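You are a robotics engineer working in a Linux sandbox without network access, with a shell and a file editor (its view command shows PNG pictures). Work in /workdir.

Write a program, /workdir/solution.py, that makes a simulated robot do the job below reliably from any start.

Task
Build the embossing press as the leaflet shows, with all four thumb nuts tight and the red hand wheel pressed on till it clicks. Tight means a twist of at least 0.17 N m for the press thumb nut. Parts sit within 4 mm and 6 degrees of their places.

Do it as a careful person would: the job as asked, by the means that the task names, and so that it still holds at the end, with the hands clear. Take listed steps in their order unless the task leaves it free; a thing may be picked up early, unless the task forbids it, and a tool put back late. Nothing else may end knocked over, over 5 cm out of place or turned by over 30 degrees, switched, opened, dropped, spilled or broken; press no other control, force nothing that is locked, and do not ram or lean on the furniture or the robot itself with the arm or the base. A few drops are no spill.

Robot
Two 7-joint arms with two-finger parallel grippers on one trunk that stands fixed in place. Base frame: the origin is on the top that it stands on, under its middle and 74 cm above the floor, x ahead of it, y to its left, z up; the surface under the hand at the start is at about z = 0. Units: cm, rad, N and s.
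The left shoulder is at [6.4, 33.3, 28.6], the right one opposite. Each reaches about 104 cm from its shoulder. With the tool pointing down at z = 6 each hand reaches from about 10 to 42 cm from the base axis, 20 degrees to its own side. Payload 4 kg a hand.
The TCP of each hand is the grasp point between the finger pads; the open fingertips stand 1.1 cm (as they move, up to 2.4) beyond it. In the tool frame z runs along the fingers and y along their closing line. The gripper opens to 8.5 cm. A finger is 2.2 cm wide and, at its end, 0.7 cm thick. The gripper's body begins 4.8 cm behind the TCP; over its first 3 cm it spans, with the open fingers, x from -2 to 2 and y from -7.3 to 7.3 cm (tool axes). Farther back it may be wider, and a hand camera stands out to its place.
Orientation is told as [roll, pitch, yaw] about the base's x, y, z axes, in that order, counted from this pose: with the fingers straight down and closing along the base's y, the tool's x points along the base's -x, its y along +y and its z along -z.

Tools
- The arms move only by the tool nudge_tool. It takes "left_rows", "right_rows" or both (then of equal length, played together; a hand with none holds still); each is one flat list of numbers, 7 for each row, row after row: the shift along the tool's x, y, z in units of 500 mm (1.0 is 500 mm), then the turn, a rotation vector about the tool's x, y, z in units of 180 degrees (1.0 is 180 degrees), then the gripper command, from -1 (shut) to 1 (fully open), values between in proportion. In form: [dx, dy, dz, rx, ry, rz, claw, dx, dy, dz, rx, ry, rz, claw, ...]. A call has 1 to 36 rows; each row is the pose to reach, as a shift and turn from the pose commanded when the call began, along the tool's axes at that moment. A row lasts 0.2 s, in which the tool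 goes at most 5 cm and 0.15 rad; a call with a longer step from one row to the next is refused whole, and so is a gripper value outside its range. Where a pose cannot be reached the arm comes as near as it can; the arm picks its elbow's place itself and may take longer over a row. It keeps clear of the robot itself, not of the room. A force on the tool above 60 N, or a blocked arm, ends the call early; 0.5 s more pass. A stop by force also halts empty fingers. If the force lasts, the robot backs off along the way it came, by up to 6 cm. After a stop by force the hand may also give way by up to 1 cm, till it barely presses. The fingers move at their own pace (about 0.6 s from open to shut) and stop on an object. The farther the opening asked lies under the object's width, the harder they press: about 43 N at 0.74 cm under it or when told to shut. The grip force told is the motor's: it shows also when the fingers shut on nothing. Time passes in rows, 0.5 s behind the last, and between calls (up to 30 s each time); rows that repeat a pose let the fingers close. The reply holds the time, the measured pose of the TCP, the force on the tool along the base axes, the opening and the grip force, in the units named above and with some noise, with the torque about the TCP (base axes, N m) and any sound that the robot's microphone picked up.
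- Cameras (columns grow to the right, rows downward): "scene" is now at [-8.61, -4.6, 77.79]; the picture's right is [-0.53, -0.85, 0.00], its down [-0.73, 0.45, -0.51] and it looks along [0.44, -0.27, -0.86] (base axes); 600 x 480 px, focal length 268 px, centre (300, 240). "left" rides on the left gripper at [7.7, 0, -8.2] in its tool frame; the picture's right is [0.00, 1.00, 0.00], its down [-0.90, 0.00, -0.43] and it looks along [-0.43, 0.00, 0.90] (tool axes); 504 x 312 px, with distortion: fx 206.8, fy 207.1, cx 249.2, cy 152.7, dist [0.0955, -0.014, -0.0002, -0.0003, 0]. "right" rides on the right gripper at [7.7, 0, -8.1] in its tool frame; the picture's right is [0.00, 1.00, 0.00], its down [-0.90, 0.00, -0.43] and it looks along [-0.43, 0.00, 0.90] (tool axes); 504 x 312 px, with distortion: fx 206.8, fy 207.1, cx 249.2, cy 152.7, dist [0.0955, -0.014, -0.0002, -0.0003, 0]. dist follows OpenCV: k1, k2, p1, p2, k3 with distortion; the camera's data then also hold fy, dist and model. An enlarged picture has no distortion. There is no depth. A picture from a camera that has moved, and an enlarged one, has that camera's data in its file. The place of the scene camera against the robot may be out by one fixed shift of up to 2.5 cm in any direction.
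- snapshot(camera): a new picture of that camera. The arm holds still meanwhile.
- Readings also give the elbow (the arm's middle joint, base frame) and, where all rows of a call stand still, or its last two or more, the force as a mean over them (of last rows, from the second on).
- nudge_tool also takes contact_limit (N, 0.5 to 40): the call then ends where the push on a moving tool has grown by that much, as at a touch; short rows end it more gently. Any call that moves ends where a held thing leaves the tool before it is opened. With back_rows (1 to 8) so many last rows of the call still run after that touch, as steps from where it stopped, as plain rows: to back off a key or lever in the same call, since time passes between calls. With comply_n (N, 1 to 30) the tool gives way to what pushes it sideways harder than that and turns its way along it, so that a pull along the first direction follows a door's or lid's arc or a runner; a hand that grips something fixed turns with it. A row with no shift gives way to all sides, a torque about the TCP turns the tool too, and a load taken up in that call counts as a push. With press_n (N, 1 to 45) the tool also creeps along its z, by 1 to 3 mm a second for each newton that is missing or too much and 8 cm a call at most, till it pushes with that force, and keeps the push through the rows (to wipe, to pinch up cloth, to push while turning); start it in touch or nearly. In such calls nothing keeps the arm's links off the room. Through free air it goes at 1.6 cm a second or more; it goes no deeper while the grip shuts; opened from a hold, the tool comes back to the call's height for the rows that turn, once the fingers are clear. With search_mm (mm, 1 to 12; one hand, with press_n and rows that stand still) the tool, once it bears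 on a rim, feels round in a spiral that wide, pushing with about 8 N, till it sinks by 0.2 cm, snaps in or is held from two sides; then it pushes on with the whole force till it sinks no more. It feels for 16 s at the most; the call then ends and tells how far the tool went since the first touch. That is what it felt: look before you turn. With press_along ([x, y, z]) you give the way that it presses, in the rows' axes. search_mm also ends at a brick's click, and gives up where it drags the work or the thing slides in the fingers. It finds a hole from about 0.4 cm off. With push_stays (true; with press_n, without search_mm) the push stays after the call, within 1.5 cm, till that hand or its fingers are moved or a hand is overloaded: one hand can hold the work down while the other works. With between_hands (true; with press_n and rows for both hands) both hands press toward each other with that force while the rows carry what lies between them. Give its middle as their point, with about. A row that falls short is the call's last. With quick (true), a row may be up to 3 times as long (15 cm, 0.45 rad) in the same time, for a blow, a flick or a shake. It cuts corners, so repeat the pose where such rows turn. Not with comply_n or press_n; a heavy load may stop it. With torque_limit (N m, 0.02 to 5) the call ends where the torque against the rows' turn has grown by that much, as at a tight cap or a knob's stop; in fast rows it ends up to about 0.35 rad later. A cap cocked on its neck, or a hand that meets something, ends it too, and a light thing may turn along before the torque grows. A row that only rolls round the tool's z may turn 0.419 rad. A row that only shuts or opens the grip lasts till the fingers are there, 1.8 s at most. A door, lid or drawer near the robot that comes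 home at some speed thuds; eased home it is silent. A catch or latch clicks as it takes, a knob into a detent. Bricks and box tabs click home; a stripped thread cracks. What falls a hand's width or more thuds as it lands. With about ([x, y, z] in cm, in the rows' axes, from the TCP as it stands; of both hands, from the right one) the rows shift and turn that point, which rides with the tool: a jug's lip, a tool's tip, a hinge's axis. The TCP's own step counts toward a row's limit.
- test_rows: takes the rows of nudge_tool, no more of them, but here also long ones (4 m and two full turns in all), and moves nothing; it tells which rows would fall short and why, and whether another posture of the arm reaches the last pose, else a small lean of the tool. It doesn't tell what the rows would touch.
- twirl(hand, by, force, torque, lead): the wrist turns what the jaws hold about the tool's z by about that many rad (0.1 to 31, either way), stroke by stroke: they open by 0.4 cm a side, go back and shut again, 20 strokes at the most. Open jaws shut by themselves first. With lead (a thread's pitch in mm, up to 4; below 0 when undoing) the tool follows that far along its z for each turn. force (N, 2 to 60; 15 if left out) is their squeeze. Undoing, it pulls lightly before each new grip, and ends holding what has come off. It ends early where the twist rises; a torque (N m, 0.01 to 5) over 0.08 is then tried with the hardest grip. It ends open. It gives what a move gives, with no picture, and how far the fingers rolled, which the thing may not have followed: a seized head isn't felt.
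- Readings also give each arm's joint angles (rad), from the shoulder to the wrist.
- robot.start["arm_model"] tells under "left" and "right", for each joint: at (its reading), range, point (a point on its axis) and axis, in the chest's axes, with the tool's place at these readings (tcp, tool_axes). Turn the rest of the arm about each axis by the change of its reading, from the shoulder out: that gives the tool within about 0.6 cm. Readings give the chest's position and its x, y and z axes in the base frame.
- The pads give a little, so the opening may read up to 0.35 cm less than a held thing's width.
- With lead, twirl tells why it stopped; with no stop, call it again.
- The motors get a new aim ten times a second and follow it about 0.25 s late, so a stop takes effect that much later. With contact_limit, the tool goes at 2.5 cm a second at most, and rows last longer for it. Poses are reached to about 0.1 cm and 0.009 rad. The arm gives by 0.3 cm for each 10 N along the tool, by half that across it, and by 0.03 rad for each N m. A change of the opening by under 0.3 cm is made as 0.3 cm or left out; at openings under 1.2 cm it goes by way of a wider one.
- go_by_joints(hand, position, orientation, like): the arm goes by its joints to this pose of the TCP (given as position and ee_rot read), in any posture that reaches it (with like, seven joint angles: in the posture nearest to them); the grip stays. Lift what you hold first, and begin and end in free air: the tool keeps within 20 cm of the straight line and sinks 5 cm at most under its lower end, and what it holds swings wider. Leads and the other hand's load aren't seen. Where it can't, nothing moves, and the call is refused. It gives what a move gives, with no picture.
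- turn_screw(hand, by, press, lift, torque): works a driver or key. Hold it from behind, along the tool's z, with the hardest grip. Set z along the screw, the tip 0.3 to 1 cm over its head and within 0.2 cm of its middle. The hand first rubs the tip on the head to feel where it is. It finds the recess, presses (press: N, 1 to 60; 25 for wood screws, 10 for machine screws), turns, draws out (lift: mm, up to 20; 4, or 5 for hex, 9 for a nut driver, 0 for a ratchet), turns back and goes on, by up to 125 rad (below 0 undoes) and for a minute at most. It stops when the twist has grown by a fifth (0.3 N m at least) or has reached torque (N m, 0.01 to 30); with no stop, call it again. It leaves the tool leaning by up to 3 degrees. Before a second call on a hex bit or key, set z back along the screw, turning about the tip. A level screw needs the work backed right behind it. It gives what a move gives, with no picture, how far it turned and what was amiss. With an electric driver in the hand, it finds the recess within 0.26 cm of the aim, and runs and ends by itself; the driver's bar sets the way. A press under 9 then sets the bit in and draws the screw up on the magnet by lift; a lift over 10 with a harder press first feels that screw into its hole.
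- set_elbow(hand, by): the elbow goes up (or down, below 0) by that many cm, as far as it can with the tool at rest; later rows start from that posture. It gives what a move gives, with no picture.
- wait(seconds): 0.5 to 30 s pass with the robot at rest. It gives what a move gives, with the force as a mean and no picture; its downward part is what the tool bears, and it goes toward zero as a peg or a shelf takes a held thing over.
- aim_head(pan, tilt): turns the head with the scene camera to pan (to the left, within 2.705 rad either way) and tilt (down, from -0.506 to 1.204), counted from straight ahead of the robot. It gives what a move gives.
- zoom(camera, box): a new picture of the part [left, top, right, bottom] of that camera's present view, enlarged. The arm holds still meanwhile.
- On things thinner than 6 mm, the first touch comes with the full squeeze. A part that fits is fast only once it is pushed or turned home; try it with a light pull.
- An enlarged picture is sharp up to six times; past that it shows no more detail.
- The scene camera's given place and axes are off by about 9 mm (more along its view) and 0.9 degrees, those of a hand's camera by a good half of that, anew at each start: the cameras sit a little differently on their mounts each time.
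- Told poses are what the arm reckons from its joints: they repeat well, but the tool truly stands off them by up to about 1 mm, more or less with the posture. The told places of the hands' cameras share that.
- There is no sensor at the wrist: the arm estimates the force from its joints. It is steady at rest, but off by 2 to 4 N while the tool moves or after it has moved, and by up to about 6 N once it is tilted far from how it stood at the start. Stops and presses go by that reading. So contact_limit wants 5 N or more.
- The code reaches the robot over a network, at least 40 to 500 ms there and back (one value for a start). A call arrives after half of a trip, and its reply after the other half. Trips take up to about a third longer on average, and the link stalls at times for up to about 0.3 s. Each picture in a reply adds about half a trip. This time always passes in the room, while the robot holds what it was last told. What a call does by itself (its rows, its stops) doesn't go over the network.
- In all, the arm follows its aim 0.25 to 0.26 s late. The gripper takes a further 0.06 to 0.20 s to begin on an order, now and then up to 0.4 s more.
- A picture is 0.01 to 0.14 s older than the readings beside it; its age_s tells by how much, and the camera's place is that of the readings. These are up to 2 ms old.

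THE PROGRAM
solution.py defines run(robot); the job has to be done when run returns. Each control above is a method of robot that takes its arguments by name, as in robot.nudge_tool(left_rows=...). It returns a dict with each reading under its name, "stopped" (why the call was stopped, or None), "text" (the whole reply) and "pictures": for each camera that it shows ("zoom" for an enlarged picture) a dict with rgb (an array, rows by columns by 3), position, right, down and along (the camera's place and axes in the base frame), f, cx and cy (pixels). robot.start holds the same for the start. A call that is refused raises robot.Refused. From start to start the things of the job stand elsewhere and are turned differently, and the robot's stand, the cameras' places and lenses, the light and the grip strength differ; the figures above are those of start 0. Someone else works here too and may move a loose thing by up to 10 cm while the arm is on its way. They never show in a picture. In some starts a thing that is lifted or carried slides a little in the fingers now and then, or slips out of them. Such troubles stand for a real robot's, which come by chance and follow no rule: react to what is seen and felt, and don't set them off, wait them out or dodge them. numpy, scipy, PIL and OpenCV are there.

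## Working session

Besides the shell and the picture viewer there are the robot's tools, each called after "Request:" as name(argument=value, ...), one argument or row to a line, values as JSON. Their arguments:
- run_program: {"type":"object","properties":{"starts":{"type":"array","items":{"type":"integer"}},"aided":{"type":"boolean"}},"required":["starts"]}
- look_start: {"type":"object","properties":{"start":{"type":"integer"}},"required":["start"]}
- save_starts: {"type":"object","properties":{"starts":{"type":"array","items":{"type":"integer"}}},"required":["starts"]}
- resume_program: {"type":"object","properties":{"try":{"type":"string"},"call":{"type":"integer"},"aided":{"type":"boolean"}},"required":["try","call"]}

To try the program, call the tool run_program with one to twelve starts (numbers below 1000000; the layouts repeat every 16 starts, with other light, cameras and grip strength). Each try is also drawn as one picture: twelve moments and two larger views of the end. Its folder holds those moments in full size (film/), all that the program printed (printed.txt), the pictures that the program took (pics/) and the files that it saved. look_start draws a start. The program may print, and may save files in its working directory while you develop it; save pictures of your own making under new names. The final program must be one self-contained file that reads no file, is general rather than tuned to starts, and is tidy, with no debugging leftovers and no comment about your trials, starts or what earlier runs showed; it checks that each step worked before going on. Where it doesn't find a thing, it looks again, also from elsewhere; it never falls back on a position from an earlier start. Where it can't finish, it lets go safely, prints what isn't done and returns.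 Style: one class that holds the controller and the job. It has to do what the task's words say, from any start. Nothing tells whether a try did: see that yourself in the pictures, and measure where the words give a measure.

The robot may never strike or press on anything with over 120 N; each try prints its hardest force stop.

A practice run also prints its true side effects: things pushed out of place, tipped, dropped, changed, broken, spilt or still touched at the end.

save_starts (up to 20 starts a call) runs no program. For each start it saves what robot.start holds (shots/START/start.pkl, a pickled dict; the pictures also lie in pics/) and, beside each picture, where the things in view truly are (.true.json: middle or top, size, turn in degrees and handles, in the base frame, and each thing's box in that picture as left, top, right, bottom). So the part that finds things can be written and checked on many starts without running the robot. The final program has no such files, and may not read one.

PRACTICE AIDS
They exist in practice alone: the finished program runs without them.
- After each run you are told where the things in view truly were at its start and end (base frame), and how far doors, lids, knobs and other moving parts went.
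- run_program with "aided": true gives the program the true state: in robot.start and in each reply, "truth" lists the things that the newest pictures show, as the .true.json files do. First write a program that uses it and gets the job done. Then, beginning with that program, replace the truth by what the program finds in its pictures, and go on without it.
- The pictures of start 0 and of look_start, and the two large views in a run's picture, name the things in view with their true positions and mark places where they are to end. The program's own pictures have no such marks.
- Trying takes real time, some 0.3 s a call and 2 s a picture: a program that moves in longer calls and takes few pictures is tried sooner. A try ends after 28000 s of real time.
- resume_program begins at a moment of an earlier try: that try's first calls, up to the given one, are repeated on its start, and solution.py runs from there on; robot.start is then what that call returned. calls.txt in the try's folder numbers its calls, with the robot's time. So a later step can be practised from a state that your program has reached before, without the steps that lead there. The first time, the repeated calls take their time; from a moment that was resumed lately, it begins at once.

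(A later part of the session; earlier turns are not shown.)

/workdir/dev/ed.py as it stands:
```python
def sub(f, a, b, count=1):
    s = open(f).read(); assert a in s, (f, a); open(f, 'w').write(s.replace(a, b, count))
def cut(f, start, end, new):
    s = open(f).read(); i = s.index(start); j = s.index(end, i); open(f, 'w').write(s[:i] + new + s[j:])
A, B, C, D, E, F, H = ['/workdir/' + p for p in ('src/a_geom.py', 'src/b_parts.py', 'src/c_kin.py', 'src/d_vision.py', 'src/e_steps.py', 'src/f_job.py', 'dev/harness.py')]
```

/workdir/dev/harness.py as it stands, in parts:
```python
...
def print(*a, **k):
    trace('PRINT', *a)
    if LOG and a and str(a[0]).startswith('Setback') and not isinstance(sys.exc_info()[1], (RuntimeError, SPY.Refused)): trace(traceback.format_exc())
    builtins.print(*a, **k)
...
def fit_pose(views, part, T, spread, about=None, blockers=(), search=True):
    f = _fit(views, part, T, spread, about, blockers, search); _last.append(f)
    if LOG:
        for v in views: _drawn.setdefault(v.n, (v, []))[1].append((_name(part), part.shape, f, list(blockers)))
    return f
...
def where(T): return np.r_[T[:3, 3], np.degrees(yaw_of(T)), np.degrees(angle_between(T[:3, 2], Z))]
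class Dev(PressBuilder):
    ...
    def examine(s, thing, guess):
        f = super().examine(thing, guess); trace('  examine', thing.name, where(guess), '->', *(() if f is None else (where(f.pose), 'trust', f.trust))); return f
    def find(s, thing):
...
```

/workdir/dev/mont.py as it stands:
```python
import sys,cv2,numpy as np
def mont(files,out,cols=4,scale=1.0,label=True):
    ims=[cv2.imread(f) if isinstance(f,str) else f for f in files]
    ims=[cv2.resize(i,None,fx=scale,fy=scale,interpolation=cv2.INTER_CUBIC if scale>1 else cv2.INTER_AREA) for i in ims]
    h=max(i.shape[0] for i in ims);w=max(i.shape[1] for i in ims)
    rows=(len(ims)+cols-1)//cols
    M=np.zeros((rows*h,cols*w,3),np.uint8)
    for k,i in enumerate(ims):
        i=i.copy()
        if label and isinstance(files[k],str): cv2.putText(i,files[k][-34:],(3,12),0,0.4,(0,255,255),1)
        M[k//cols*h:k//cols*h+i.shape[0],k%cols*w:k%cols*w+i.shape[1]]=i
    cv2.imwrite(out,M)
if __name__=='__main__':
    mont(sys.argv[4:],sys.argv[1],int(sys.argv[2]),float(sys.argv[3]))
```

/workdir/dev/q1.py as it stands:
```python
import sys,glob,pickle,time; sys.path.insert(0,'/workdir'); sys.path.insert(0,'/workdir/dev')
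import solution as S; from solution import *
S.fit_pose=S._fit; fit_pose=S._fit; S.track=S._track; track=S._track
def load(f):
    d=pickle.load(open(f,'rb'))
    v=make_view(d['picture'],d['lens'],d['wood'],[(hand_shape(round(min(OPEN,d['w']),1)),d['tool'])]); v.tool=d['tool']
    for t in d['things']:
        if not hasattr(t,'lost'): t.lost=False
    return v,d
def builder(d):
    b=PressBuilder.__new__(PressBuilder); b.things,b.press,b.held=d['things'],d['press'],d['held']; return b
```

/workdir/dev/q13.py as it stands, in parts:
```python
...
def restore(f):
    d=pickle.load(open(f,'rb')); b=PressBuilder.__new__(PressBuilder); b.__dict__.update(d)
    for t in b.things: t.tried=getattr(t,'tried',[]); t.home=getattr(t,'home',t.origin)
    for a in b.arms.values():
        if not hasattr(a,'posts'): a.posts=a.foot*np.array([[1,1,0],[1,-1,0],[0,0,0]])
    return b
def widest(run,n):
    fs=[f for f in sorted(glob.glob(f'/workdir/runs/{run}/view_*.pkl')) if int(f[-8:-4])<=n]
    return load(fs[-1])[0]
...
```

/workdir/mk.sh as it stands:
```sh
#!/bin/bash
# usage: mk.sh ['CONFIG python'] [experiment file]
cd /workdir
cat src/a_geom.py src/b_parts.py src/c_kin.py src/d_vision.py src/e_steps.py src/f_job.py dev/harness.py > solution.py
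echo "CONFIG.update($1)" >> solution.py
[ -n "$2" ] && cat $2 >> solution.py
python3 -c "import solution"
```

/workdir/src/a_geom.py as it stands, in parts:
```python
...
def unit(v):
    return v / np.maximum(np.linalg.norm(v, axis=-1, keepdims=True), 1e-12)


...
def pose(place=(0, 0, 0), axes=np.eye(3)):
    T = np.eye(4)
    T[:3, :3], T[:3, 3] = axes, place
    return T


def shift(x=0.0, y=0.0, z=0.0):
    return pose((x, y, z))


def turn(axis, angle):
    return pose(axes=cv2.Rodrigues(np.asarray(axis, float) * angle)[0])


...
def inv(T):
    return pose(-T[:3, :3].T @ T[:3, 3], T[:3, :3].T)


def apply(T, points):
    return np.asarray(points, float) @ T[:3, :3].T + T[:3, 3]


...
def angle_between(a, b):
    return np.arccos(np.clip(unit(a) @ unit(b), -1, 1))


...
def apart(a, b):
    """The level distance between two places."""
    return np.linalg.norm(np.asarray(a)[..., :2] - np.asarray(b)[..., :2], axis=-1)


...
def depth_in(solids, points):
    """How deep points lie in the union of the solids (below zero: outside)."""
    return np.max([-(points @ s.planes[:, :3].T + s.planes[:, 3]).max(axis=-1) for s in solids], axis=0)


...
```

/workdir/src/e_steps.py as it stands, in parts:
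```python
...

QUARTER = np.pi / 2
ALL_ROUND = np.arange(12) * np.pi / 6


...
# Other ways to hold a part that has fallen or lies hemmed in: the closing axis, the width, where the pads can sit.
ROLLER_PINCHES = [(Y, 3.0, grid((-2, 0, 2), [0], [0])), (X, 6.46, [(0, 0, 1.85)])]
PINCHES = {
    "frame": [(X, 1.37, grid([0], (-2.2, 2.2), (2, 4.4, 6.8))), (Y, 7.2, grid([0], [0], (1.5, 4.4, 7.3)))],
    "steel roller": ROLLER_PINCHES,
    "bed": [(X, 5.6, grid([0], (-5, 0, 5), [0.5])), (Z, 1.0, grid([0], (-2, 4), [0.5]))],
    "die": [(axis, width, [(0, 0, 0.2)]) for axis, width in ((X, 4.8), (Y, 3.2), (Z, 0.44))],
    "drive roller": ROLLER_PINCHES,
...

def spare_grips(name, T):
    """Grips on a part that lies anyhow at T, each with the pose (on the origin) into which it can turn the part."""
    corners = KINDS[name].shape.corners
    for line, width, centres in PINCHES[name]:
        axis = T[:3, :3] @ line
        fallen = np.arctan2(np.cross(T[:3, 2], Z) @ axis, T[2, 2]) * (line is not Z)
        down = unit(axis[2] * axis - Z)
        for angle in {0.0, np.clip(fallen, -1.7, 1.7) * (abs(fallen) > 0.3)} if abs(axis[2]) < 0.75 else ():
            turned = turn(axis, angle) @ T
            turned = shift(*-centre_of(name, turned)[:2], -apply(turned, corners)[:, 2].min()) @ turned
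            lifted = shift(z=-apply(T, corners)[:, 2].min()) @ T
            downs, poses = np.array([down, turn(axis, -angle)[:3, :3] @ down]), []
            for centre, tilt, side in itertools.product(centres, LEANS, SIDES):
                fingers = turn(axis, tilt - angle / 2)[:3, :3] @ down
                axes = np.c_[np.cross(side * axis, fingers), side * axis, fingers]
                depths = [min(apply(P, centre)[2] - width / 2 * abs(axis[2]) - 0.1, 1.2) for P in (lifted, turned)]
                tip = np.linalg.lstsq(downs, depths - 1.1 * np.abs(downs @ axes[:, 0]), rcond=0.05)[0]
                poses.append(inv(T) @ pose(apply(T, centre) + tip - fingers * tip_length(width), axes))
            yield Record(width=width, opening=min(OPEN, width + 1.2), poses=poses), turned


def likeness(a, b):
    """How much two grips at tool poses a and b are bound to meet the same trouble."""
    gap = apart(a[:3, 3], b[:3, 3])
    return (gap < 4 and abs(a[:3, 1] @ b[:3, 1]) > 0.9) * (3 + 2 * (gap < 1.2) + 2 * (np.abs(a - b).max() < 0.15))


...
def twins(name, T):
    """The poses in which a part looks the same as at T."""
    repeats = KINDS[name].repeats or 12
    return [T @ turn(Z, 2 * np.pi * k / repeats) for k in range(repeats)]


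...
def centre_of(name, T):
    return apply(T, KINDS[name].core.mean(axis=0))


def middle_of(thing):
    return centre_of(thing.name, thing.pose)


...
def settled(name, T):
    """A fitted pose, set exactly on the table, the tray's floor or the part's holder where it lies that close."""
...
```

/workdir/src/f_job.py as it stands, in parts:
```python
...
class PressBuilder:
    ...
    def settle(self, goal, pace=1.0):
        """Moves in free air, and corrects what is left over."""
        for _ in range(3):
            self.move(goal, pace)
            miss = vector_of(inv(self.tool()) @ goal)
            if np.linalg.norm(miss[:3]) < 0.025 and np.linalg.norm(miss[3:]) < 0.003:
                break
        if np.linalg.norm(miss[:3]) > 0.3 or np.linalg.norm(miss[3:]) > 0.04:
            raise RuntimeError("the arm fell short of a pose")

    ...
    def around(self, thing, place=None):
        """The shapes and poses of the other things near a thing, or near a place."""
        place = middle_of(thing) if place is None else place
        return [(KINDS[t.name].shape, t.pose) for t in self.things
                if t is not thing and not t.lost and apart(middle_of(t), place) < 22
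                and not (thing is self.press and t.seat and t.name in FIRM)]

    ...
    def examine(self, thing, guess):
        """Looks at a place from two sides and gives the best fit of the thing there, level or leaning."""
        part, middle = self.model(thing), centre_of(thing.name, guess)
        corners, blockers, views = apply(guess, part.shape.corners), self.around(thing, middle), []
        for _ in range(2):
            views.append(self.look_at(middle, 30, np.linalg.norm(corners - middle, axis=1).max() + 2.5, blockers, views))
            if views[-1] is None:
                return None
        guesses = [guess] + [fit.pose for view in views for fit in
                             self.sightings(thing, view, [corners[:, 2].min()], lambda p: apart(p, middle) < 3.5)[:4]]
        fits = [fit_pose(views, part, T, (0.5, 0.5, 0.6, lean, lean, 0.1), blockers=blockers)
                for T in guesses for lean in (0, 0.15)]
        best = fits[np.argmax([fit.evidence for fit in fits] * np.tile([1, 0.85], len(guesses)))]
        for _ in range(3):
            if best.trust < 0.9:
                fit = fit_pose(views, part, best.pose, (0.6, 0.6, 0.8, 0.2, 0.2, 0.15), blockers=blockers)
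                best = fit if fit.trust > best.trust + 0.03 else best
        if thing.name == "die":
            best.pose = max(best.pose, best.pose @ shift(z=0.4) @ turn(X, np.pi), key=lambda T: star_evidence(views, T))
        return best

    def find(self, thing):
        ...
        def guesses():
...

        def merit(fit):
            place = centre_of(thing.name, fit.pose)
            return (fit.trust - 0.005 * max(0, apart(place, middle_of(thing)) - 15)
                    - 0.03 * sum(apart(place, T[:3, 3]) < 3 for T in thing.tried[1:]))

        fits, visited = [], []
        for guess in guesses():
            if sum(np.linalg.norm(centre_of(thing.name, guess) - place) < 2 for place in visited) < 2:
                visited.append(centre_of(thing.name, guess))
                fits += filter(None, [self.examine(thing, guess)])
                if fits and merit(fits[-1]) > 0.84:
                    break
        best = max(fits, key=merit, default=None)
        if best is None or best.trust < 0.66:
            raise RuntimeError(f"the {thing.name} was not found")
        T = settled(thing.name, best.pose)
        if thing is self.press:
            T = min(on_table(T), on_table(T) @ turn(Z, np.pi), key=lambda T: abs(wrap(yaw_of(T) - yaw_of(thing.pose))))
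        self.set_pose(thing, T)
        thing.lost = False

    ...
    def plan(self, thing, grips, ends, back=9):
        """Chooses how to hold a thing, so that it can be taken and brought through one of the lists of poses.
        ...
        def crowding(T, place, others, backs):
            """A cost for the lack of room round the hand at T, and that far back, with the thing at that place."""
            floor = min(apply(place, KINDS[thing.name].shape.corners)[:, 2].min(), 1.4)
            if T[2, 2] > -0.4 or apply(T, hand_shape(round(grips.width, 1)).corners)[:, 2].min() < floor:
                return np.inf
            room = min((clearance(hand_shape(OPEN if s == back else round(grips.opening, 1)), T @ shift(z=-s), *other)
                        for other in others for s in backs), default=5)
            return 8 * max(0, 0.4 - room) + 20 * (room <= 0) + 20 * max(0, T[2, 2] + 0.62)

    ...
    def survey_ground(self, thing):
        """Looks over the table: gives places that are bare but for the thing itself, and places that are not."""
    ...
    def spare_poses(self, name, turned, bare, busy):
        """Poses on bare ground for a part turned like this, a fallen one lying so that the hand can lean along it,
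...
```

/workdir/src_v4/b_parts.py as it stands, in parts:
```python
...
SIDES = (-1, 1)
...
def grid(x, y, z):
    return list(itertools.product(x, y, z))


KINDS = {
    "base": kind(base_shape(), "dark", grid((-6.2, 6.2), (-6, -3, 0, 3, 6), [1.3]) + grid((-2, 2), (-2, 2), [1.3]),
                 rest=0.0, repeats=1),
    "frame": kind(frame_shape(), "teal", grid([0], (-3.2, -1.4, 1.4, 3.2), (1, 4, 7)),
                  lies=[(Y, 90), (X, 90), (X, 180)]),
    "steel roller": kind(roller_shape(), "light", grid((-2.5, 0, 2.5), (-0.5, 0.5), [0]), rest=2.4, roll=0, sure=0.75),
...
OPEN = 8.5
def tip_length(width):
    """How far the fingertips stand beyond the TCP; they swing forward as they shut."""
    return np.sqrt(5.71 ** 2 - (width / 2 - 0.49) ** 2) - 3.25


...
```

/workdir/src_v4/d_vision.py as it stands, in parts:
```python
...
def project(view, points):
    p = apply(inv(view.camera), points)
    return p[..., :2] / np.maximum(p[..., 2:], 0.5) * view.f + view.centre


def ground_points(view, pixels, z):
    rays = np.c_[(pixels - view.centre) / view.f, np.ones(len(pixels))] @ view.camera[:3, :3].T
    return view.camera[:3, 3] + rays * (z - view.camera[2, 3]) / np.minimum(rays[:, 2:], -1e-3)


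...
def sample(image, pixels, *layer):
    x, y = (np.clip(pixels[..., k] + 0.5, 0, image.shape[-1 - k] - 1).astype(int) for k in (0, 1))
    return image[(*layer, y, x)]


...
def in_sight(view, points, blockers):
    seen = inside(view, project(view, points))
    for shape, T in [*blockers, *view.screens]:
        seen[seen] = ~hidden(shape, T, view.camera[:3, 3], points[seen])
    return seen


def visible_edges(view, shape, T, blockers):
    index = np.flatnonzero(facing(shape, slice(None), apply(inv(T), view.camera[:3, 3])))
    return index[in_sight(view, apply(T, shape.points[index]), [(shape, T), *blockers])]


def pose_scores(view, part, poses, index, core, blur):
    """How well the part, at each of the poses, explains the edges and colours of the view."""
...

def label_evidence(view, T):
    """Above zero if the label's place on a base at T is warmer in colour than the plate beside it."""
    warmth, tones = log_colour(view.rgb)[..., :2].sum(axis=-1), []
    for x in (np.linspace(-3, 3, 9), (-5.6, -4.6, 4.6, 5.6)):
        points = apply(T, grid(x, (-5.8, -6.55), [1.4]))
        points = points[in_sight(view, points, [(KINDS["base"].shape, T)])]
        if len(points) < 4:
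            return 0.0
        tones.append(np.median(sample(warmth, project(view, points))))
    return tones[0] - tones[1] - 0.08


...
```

View /workdir/dev/m.png

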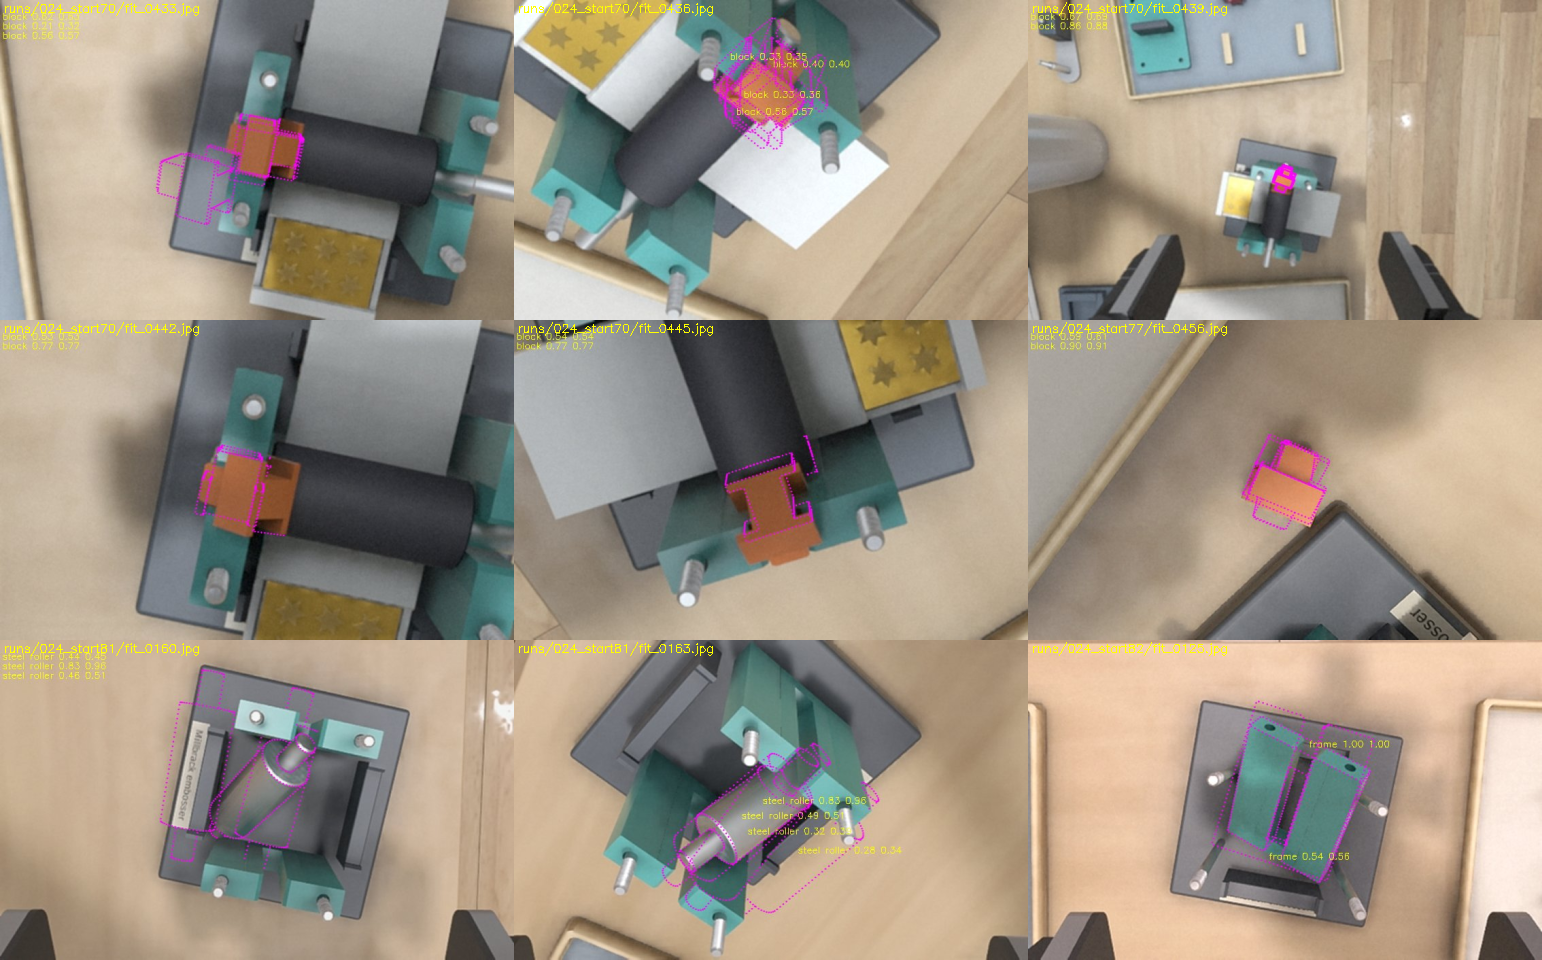

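```bash
cd /workdir && cat > dev/p5.py <<'EOF'
from ed import *
sub(D, '''def label_evidence(''', '''def spot_tumbled(views, part, near, blockers, count):
    """The likeliest poses of a part over a place, at any height and turned any way, as views from two sides show it."""
    random, core = np.random.default_rng(0), part.core - part.core.mean(axis=0)
    radius = np.linalg.norm(core, axis=1).max()
    places = near * (1, 1, 0) + random.uniform((-5, -5, 0), (5, 5, 14), (30000, 3))
    for shape, T in blockers:
        places = places[depth_in(shape.solids, apply(inv(T), places)) < -0.2]
    colour = np.ones(len(places))
    for view in views:
        blur = 0.5 * radius * view.f / np.linalg.norm(view.camera[:3, 3] - near)
        colour *= sample(cv2.GaussianBlur(view.colours[part.colour].astype(np.float32), (0, 0), blur),
                         project(view, places)) * in_sight(view, places, blockers)
    places = places[np.argsort(-colour)[:int(40 + 25 * radius ** 2)]]
    poses = np.tile(np.eye(4), (100000, 1, 1))
    poses[:, :3, :3] = Rotation.random(len(poses), random).as_matrix()
    poses[:, :3, 3] = random.choice(places, len(poses)) + random.normal(0, 0.2, (len(poses), 3))
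    points = core @ poses[:, :3, :3].swapaxes(1, 2) + poses[:, None, :3, 3]
    colour = sum(sample(view.colours[part.colour], project(view, points)).mean(axis=1) for view in views)
    poses = poses[np.argsort(-colour)[:20000]] @ pose(-part.core.mean(axis=0))
    sharp = random.permutation(np.flatnonzero(~part.shape.smooth))
    pixels = radius * views[0].f / np.linalg.norm(views[0].camera[:3, 3] - near)
    for points, keep in ((80, 2000), (400, count)):
        score = sum(pose_scores(view, part, poses, sharp[:points], part.core, 0.25 * pixels) for view in views)
        poses = poses[np.argsort(-score)[:keep]]
    return [fit_pose(views, part, T, (0.3, 0.3, 0.4, 0.15, 0.15, 0.15) + 0.06 * radius * np.r_[1, 1, 1, 0, 0, 0],
                     blockers=blockers) for T in poses]


def label_evidence(''')
EOF
PYTHONPATH=dev python3 dev/p5.py && ./mk.sh "keep=True" && cd dev && cat > q14.py <<'EOF'
from q13 import *
cases=[('024_start70','block',(433,436)),('024_start70','block',(442,445)),('024_start77','block',(453,456)),('024_start79','frame',(91,94)),('024_start82','frame',(92,95)),('024_start81','steel roller',(138,141)),('024_start81','steel roller',(160,163)),('024_start77','drive roller',(327,330)),('024_start80','top plate',(389,392)),('024_start78','wheel',(559,562)),('024_start78','bed',(192,195)),('023_start75','bed',(305,308))]
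ims=[]
for run,name,ns in cases:
    try: vs,ds=zip(*[load(f'/workdir/runs/{run}/view_{n:04d}.pkl') for n in ns])
    except FileNotFoundError as e: print(e, sorted(f[-8:-4] for f in glob.glob(f'/workdir/runs/{run}/view_*') if abs(int(f[-8:-4])-ns[0])<8)); continue
    b=builder(ds[0]); t=next(t for t in b.things if t.name==name and t.lost)
    near=ground_points(vs[0],vs[0].size[None]/2,0)[0]
    a,c=[(v.camera[:3,3],unit(ground_points(v,v.size[None]/2,0)[0]-v.camera[:3,3])) for v in vs]
    s=np.linalg.lstsq(np.c_[a[1],-c[1]],c[0]-a[0],rcond=None)[0]; near=a[0]+s[0]*a[1]
    bl=b.around(t,near); t0=time.time()
    fits=sorted(spot_tumbled(vs,KINDS[name],near,bl,8),key=lambda f:-f.evidence)
    print(run,name,near,round(time.time()-t0,1),'s',where(fits[0].pose),[f'{f.trust:.2f}/{f.evidence:.0f}' for f in fits[:5]])
    v=vs[0]; im=v.rgb[...,::-1].copy(); sh=KINDS[name].shape
    for u in project(v,apply(fits[0].pose,sh.points[visible_edges(v,sh,fits[0].pose,bl)])): cv2.circle(im,tuple((u*16).astype(int)),10,(255,0,255),-1,cv2.LINE_AA,4)
    ims.append(im)
mont(ims,'m.png',4,0.76)
EOF
python3 q14.py
```

```text
024_start70 block [ 35.95 -36.42  14.67] 4.3 s [  36.12  -35.7     8.81 -101.76   52.75] ['0.80/267', '0.52/-33', '0.50/-48', '0.50/-57', '0.49/-63']
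024_start70 block [ 35.9  -36.89   6.63] 4.3 s [ 36.18 -35.56   8.85  78.04  55.33] ['0.76/275', '0.65/66', '0.60/65', '0.56/10', '0.54/-5']
024_start77 block [ 26.62 -47.86   0.92] 4.4 s [ 25.59 -47.98   0.62   5.05  72.23] ['0.88/405', '0.88/404', '0.86/381', '0.49/-73', '0.46/-110']
024_start79 frame [ 34.54 -31.68  15.65] 4.7 s [ 32.69 -31.5    3.26  46.31  63.12] ['1.12/957', '1.12/957', '1.12/955', '1.12/954', '1.03/723']
024_start82 frame [ 34.21 -38.38  15.62] 4.1 s [ 33.57 -38.06   2.91 -47.41  54.93] ['1.07/900', '1.07/899', '1.07/898', '1.07/898', '1.07/898']
024_start81 steel roller [ 35.67 -39.54  13.84] 2.8 s [  33.98  -38.81    5.36 -132.13   85.18] ['0.94/306', '0.93/300', '0.91/290', '0.90/287', '0.40/-79']
024_start81 steel roller [ 33.96 -39.32   5.64] 3.0 s [ 33.93 -38.83   5.35  47.78 107.18] ['0.98/408', '0.98/398', '0.90/316', '0.86/277', '0.79/224']
024_start77 drive roller [ 35.09 -40.6   12.06] 3.4 s [  35.55  -41.02    8.02 -110.6   102.15] ['0.68/90', '0.62/32', '0.62/28', '0.56/9', '0.55/0']
024_start80 top plate [ 26.99 -24.28   0.64] 4.1 s [  26.87  -24.39    2.94 -101.33  155.28] ['1.13/897', '1.12/896', '1.12/896', '1.12/894', '1.12/891']
024_start78 wheel [ 41.57 -47.02   1.23] 4.1 s [ 41.62 -46.91   0.63  53.66   8.48] ['1.23/1059', '0.82/458', '0.82/402', '0.79/391', '0.77/340']
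024_start78 bed [ 35.84 -28.77  10.87] 3.8 s [ 35.66 -29.37   5.14 -84.24   3.66] ['1.06/961', '1.06/957', '1.06/945', '1.06/943', '0.98/848']
023_start75 bed [ 34.39 -37.47  10.69] 3.9 s [ 29.21 -36.28   3.96  80.32  14.56] ['0.75/374', '0.74/369', '0.74/364', '0.74/361', '0.74/360']
```

View /workdir/dev/m.png

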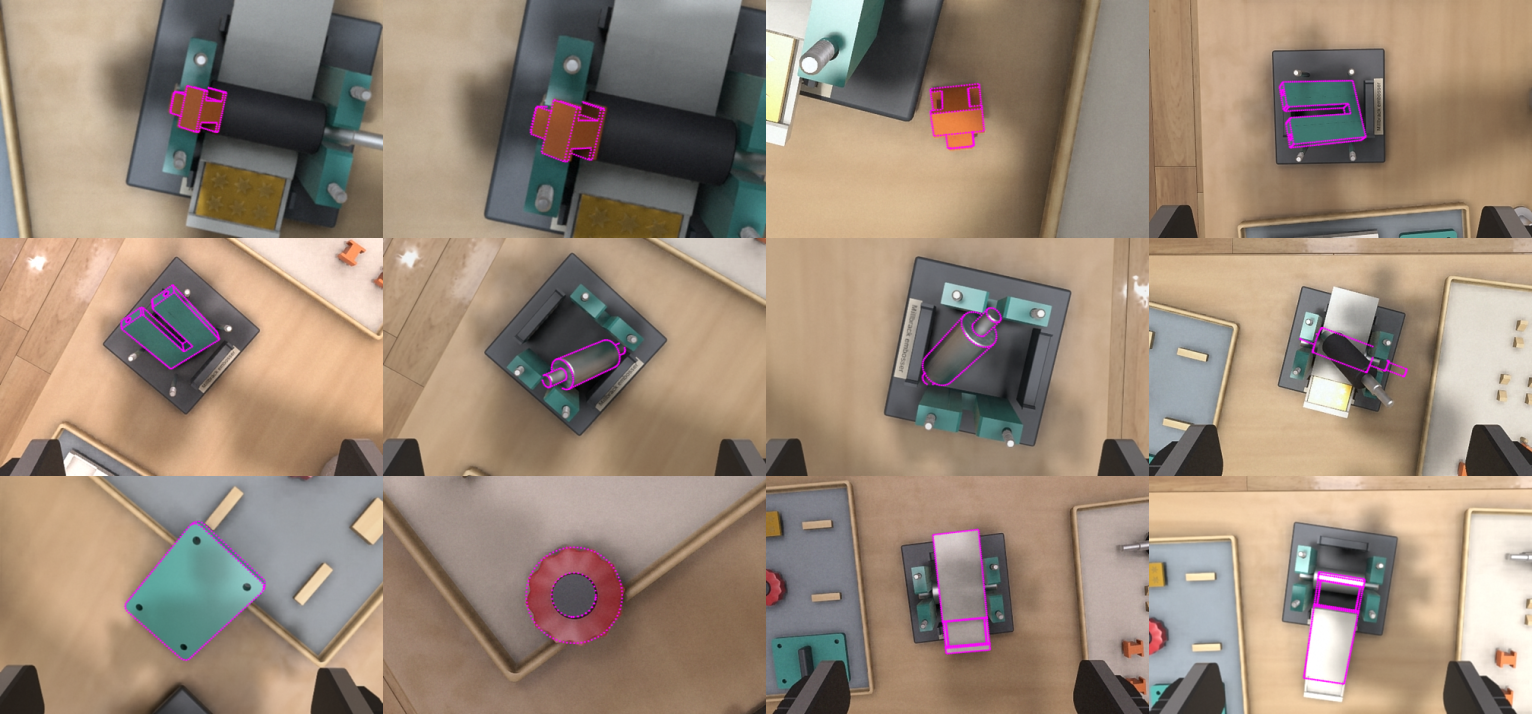

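```bash
cd /workdir && cat > dev/p6.py <<'EOF'
from ed import *
sub(D, '''    places = near * (1, 1, 0) + random.uniform((-5, -5, 0), (5, 5, 14), (30000, 3))''',
 '''    places = near * (1, 1, 0) + random.uniform((-1, -1, 0), 1, (40000, 3)) * (4 + radius / 2, 4 + radius / 2, 14)''')
sub(D, '''    sharp = random.permutation(np.flatnonzero(~part.shape.smooth))
''', '''    edges = random.permutation(len(part.shape.points))
''')
sub(D, '''    for points, keep in ((80, 2000), (400, count)):
        score = sum(pose_scores(view, part, poses, sharp[:points], part.core, 0.25 * pixels) for view in views)''',
'''    for points, keep in ((160, 2000), (900, count)):
        score = sum(pose_scores(view, part, poses, edges[:points], part.core, 0.25 * pixels) for view in views)''')
cut(F, '''        for _ in range(3):
            if best.trust < 0.9:''', '''        if thing.name == "die":
            best.pose = max(''', '''        if best.trust < 0.95 and thing is not self.press:
            best = max(best, *spot_tumbled(views, part, middle, blockers, 8), key=lambda fit: fit.evidence)
''')
cut(F, '''        def merit(fit):''', '''        T = settled(thing.name, best.pose)''', '''        def merit(fit):
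            place = centre_of(thing.name, fit.pose)
            tries = sum(apart(place, T[:3, 3]) < 3 for T in thing.tried[1:])
            return fit.evidence * np.exp(-apart(place, middle_of(thing)) / 40 - 0.2 * tries)

        fits, visited = [], []
        enough = 0.75 if KINDS[thing.name].colour in ("teal", "orange", "red") else 0.85
        for guess in guesses():
            if sum(np.linalg.norm(centre_of(thing.name, guess) - place) < 3 for place in visited) < 2:
                visited.append(centre_of(thing.name, guess))
                fits += filter(None, [self.examine(thing, guess)])
                if fits and fits[-1].trust > enough and merit(fits[-1]) > 120:
                    break
        best = max((fit for fit in fits if fit.trust > 0.66), key=merit, default=None)
        if best is None:
            raise RuntimeError(f"the {thing.name} was not found")
''')
cut(E, 'def spare_grips(', 'def likeness(', '''def spare_grips(name, T):
    """Grips on a part that lies anyhow at T, each with the pose (on the origin) into which it can turn the part."""
    def grounded(P):
        return shift(*-centre_of(name, P)[:2], -apply(P, KINDS[name].shape.corners)[:, 2].min()) @ P

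    for line, width, centres in PINCHES[name]:
        axis = T[:3, :3] @ line
        fallen = np.arctan2(np.cross(T[:3, 2], Z) @ axis, T[2, 2]) * (line is not Z)
        down, sag = unit(axis[2] * axis - Z), (width / 2 + 1.3) * abs(axis[2])
        for angle in {0.0, np.clip(fallen, -1.7, 1.7) * (abs(fallen) > 0.3)}:
            turned = grounded(turn(axis, angle) @ T)
            downs, poses = np.array([down, turn(axis, -angle)[:3, :3] @ down]), []
            for centre, tilt, side in itertools.product(centres, np.linspace(-1, 1, 9), SIDES):
                fingers = turn(axis, tilt - angle / 2)[:3, :3] @ down
                axes = np.c_[np.cross(side * axis, fingers), side * axis, fingers]
                depths = [min(apply(P, centre)[2] - sag - 0.1, 1.2) for P in (grounded(T), turned)]
                if (downs @ fingers).min() * down[2] < -STEEPEST and min(depths) > -0.1:
                    tip = np.linalg.lstsq(downs, depths - 1.1 * np.abs(downs @ axes[:, 0]), rcond=0.05)[0]
                    poses.append(inv(T) @ pose(apply(T, centre) + tip - fingers * tip_length(width), axes))
            if poses:
                yield Record(width=width, opening=min(OPEN, width + 1.0), poses=poses), turned


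''')
sub(E, '''ROLLER_PINCHES = [(Y, 3.0, grid((-2, 0, 2), [0], [0])), (X, 6.46, [(0, 0, 1.85)])]''',
'''ROLLER_PINCHES = [(Y, 3.0, grid((-2.2, 0, 2.2), [0], [0])), (X, 6.46, [(0, 0, 1.85)]),
                  (Y, 1.2, grid((-4.7, 4.7), [0], [0.6]))]''')
sub(E, '''    "frame": [(X, 1.37, grid([0], (-2.2, 2.2), (2, 4.4, 6.8))), (Y, 7.2, grid([0], [0], (1.5, 4.4, 7.3)))],''',
'''    "frame": [(X, 1.37, grid([0], (-2.6, 2.6), (1, 4.4, 7.8))), (Y, 7.2, grid([0], [0], (1.2, 4.4, 7.6))),
              (Y, 2.96, grid([0], (-2.1, 2.1), [7.6]))],''')
sub(E, '''QUARTER = np.pi / 2
''', '''QUARTER = np.pi / 2
STEEPEST = np.cos(np.radians(68))
''')
sub(F, 'if T[2, 2] > -0.4 or', 'if T[2, 2] > -STEEPEST or')
sub(H, '''-> ', *(() if f is None else (where(f.pose), 'trust', f.trust)))''' if 0 else """(where(f.pose), 'trust', f.trust)""", """(where(f.pose), 'trust', f.trust, 'ev', round(f.evidence))""")
EOF
PYTHONPATH=dev python3 dev/p6.py && ./mk.sh "keep=True" && cd dev && python3 q14.py | cut -c1-170 && cat > q15.py <<'EOF'
from q13 import *
from scipy.spatial.transform import Rotation as Rot
cases=[('024_start70','block',(433,436),439),('024_start77','block',(453,456),459),('024_start79','frame',(91,94),131),('024_start82','frame',(92,95),131),('024_start81','steel roller',(160,163),166),('024_start76','frame',(111,114),118)]
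for run,name,ns,wide in cases:
    vs,ds=zip(*[load(f'/workdir/runs/{run}/view_{n:04d}.pkl') for n in ns])
    b=restore([f for f in sorted(glob.glob(f'/workdir/runs/{run}/state_*.pkl')) if int(f[-8:-4])<ns[0]][-1]); t=next(t for t in b.things if t.name==name and t.lost)
    a,c=[(v.camera[:3,3],unit(ground_points(v,v.size[None]/2,0)[0]-v.camera[:3,3])) for v in vs]
    s=np.linalg.lstsq(np.c_[a[1],-c[1]],c[0]-a[0],rcond=None)[0]; near=a[0]+s[0]*a[1]
    t.pose=settled(name,max(spot_tumbled(vs,KINDS[name],near,b.around(t,near),8),key=lambda f:f.evidence).pose); t.lost=False; t.tried=[]
    v=widest(run,wide); b.look_at=lambda *a,**k:v
    t0=time.time(); ground=b.survey_ground(t); print(run,name,where(t.pose))
    for grips,turned in spare_grips(name,t.pose):
        fallen=angle_between(turned[:3,2],Z)
        for poses,cost in [b.spare_poses(name,turned,*ground)]+([(twins(name,t.home),-8)] if fallen<0.5 else []):
            p=b.plan(t,grips,[[shift(z=4)@T,T] for T in poses])
            print('  ',grips.width,len(grips.poses),'end tilt',round(np.degrees(fallen)),'place',round(cost,1),'plan',round(p.cost,1),round(p.hindrance,1),*(('lean',round(np.degrees(angle_between((t.pose@p.hold)[:3,2],-Z))),where(p.path[-1])[:2]) if np.isfinite(p.cost) else ()),round(time.time()-t0),'s')
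EOF
python3 q15.py
```

```text
024_start70 block [ 35.95 -36.42  14.67] 4.4 s [ 34.87 -36.47  10.15  79.3   77.31] ['0.55/4', '0.55/-4', '0.51/-41', '0.49/-61', '0.49/-66']
024_start70 block [ 35.9  -36.89   6.63] 5.1 s [  36.17  -35.59    8.92 -101.76   55.24] ['0.77/286', '0.76/262', '0.55/-3', '0.45/-86', '0.44/-119']
024_start77 block [ 26.62 -47.86   0.92] 4.3 s [  25.45  -48.      0.65 -174.86   75.91] ['0.92/444', '0.91/444', '0.91/437', '0.88/407', '0.87/390']
024_start79 frame [ 34.54 -31.68  15.65] 4.5 s [  32.7   -31.5     3.27 -133.76   63.07] ['1.12/960', '1.12/956', '1.12/955', '1.03/726', '1.03/724']
024_start82 frame [ 34.21 -38.38  15.62] 4.4 s [ 33.58 -38.06   2.89 -47.29  54.85] ['1.07/901', '1.07/899', '1.07/899', '1.07/899', '1.07/898']
024_start81 steel roller [ 35.67 -39.54  13.84] 3.8 s [ 33.97 -38.82   5.43  48.05  92.06] ['0.93/302', '0.93/302', '0.93/301', '0.92/298', '0.90/279']
024_start81 steel roller [ 33.96 -39.32   5.64] 4.0 s [ 33.94 -38.83   5.38  47.82  81.02] ['0.99/418', '0.97/399', '0.88/302', '0.88/302', '0.84/261']
024_start77 drive roller [ 35.09 -40.6   12.06] 5.0 s [  34.63  -41.46    9.71 -135.25  126.71] ['1.20/651', '1.20/649', '1.20/646', '1.20/645', '1.18/625']
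024_start80 top plate [ 26.99 -24.28   0.64] 5.2 s [  26.87  -24.38    2.94 -101.34  155.26] ['1.13/897', '1.12/896', '1.12/896', '1.12/896', '1.12/894']
024_start78 wheel [ 41.57 -47.02   1.23] 5.5 s [  41.9   -46.72    0.65 -176.67   14.96] ['1.03/785', '0.85/495', '0.81/429', '0.76/337', '0.69/230']
024_start78 bed [ 35.84 -28.77  10.87] 5.0 s [ 35.66 -29.37   5.12 -84.24   3.61] ['1.06/962', '1.06/959', '1.06/958', '1.06/957', '1.06/956']
023_start75 bed [ 34.39 -37.47  10.69] 4.9 s [ 29.31 -36.31   3.91  81.44  17.7 ] ['0.74/366', '0.74/360', '0.74/359', '0.71/311', '0.70/307']
024_start70 block [ 34.87 -36.47  10.15  79.3   77.31]
   2.1 18 end tilt 77 place 0.5 plan 1.1 0 lean 26 [ 33.35 -19.21] 2 s
   2.1 6 end tilt 22 place 0.5 plan 2.9 0 lean 32 [ 34.18 -20.  ] 3 s
   2.1 6 end tilt 22 place -8 plan 2.2 0 lean 32 [ 24.97 -60.26] 3 s
   2.2 18 end tilt 77 place 0.5 plan 25.0 23.2 lean 31 [ 33.39 -19.91] 5 s
024_start77 block [  25.45  -48.      0.72 -174.86   75.91]
   2.2 18 end tilt 76 place 0.2 plan 23.6 23.2 lean 14 [ 31.77 -58.29] 1 s
   2.2 10 end tilt 0 place 0.1 plan 24.7 23.2 lean 24 [ 32.07 -58.63] 3 s
   2.2 10 end tilt 0 place -8 plan 24.7 23.2 lean 24 [ 23.82 -58.8 ] 3 s
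   2.2 18 end tilt 76 place 0.2 plan 1.5 0 lean 32 [ 22.77 -56.79] 4 s
024_start79 frame [  32.7   -31.5     3.27 -133.76   63.07]
   1.37 70 end tilt 63 place 1.2 plan 11.5 3.4 lean 59 [9.86 4.74] 4 s
   1.37 40 end tilt 54 place 1.4 plan 11.7 2.5 lean 55 [5.91 8.64] 6 s
   7.2 54 end tilt 63 place 1.2 plan 24.0 23.2 lean 22 [12.15  3.8 ] 9 s
   7.2 30 end tilt 22 place 0.4 plan 24.4 23.2 lean 27 [11.64  5.96] 12 s
   7.2 30 end tilt 22 place -8 plan 24.6 23.2 lean 27 [ 24.57 -61.26] 12 s
   2.96 36 end tilt 63 place 1.2 plan 24.0 23.2 lean 22 [12.15  3.8 ] 15 s
   2.96 20 end tilt 22 place 0.4 plan 24.4 23.2 lean 27 [11.64  5.96] 17 s
   2.96 20 end tilt 22 place -8 plan 24.6 23.2 lean 27 [ 24.57 -61.26] 17 s
024_start82 frame [ 33.58 -38.06   2.89 -47.29  54.85]
   1.37 70 end tilt 55 place 15.8 plan 26.9 23.2 lean 50 [ 16.95 -43.79] 4 s
   1.37 40 end tilt 50 place 14.7 plan 5.7 0 lean 50 [ 16.85 -66.23] 7 s
   7.2 54 end tilt 55 place 15.8 plan 23.7 23.2 lean 16 [ 20.77 -59.98] 10 s
   7.2 30 end tilt 16 place 3.2 plan 24.0 23.2 lean 20 [ 33.49 -55.2 ] 12 s
   7.2 30 end tilt 16 place -8 plan 24.2 23.2 lean 20 [ 19.56 -64.93] 12 s
   2.96 36 end tilt 55 place 15.8 plan 3.3 1.6 lean 33 [ 18.45 -34.29] 14 s
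   2.96 20 end tilt 16 place 3.2 plan 3.7 2.9 lean 20 [ 33.49 -55.2 ] 16 s
   2.96 20 end tilt 16 place -8 plan 3.9 2.9 lean 20 [ 19.56 -64.93] 16 s
024_start81 steel roller [ 33.94 -38.83   5.38  47.82  42.88]
   3.0 54 end tilt 43 place 1.8 plan 23.5 23.2 lean 0 [ 33.61 -58.4 ] 4 s
   3.0 42 end tilt 0 place 2.6 plan 23.4 23.2 lean 7 [ 31.11 -27.4 ] 7 s
   3.0 42 end tilt 0 place -8 plan 23.7 23.2 lean 7 [ 30.4  -65.16] 7 s
   6.46 18 end tilt 43 place 1.8 plan 26.2 23.2 lean 45 [ 30.61 -58.4 ] 9 s
   1.2 36 end tilt 43 place 1.8 plan 23.3 23.2 lean 0 [ 33.61 -58.4 ] 11 s
   1.2 28 end tilt 0 place 2.6 plan 23.4 23.2 lean 7 [ 31.11 -27.4 ] 13 s
   1.2 28 end tilt 0 place -8 plan 23.9 23.2 lean 7 [ 30.4  -65.16] 13 sTraceback (most recent call last):
  File "/workdir/dev/q15.py", line 5, in <module>
    vs,ds=zip(*[load(f'/workdir/runs/{run}/view_{n:04d}.pkl') for n in ns])
                ~~~~^^^^^^^^^^^^^^^^^^^^^^^^^^^^^^^^^^^^^^^^^
  File "/workdir/dev/q1.py", line 5, in load
    d=pickle.load(open(f,'rb'))
                  ~~~~^^^^^^^^
FileNotFoundError: [Errno 2] No such file or directory: '/workdir/runs/024_start76/view_0111.pkl'
```

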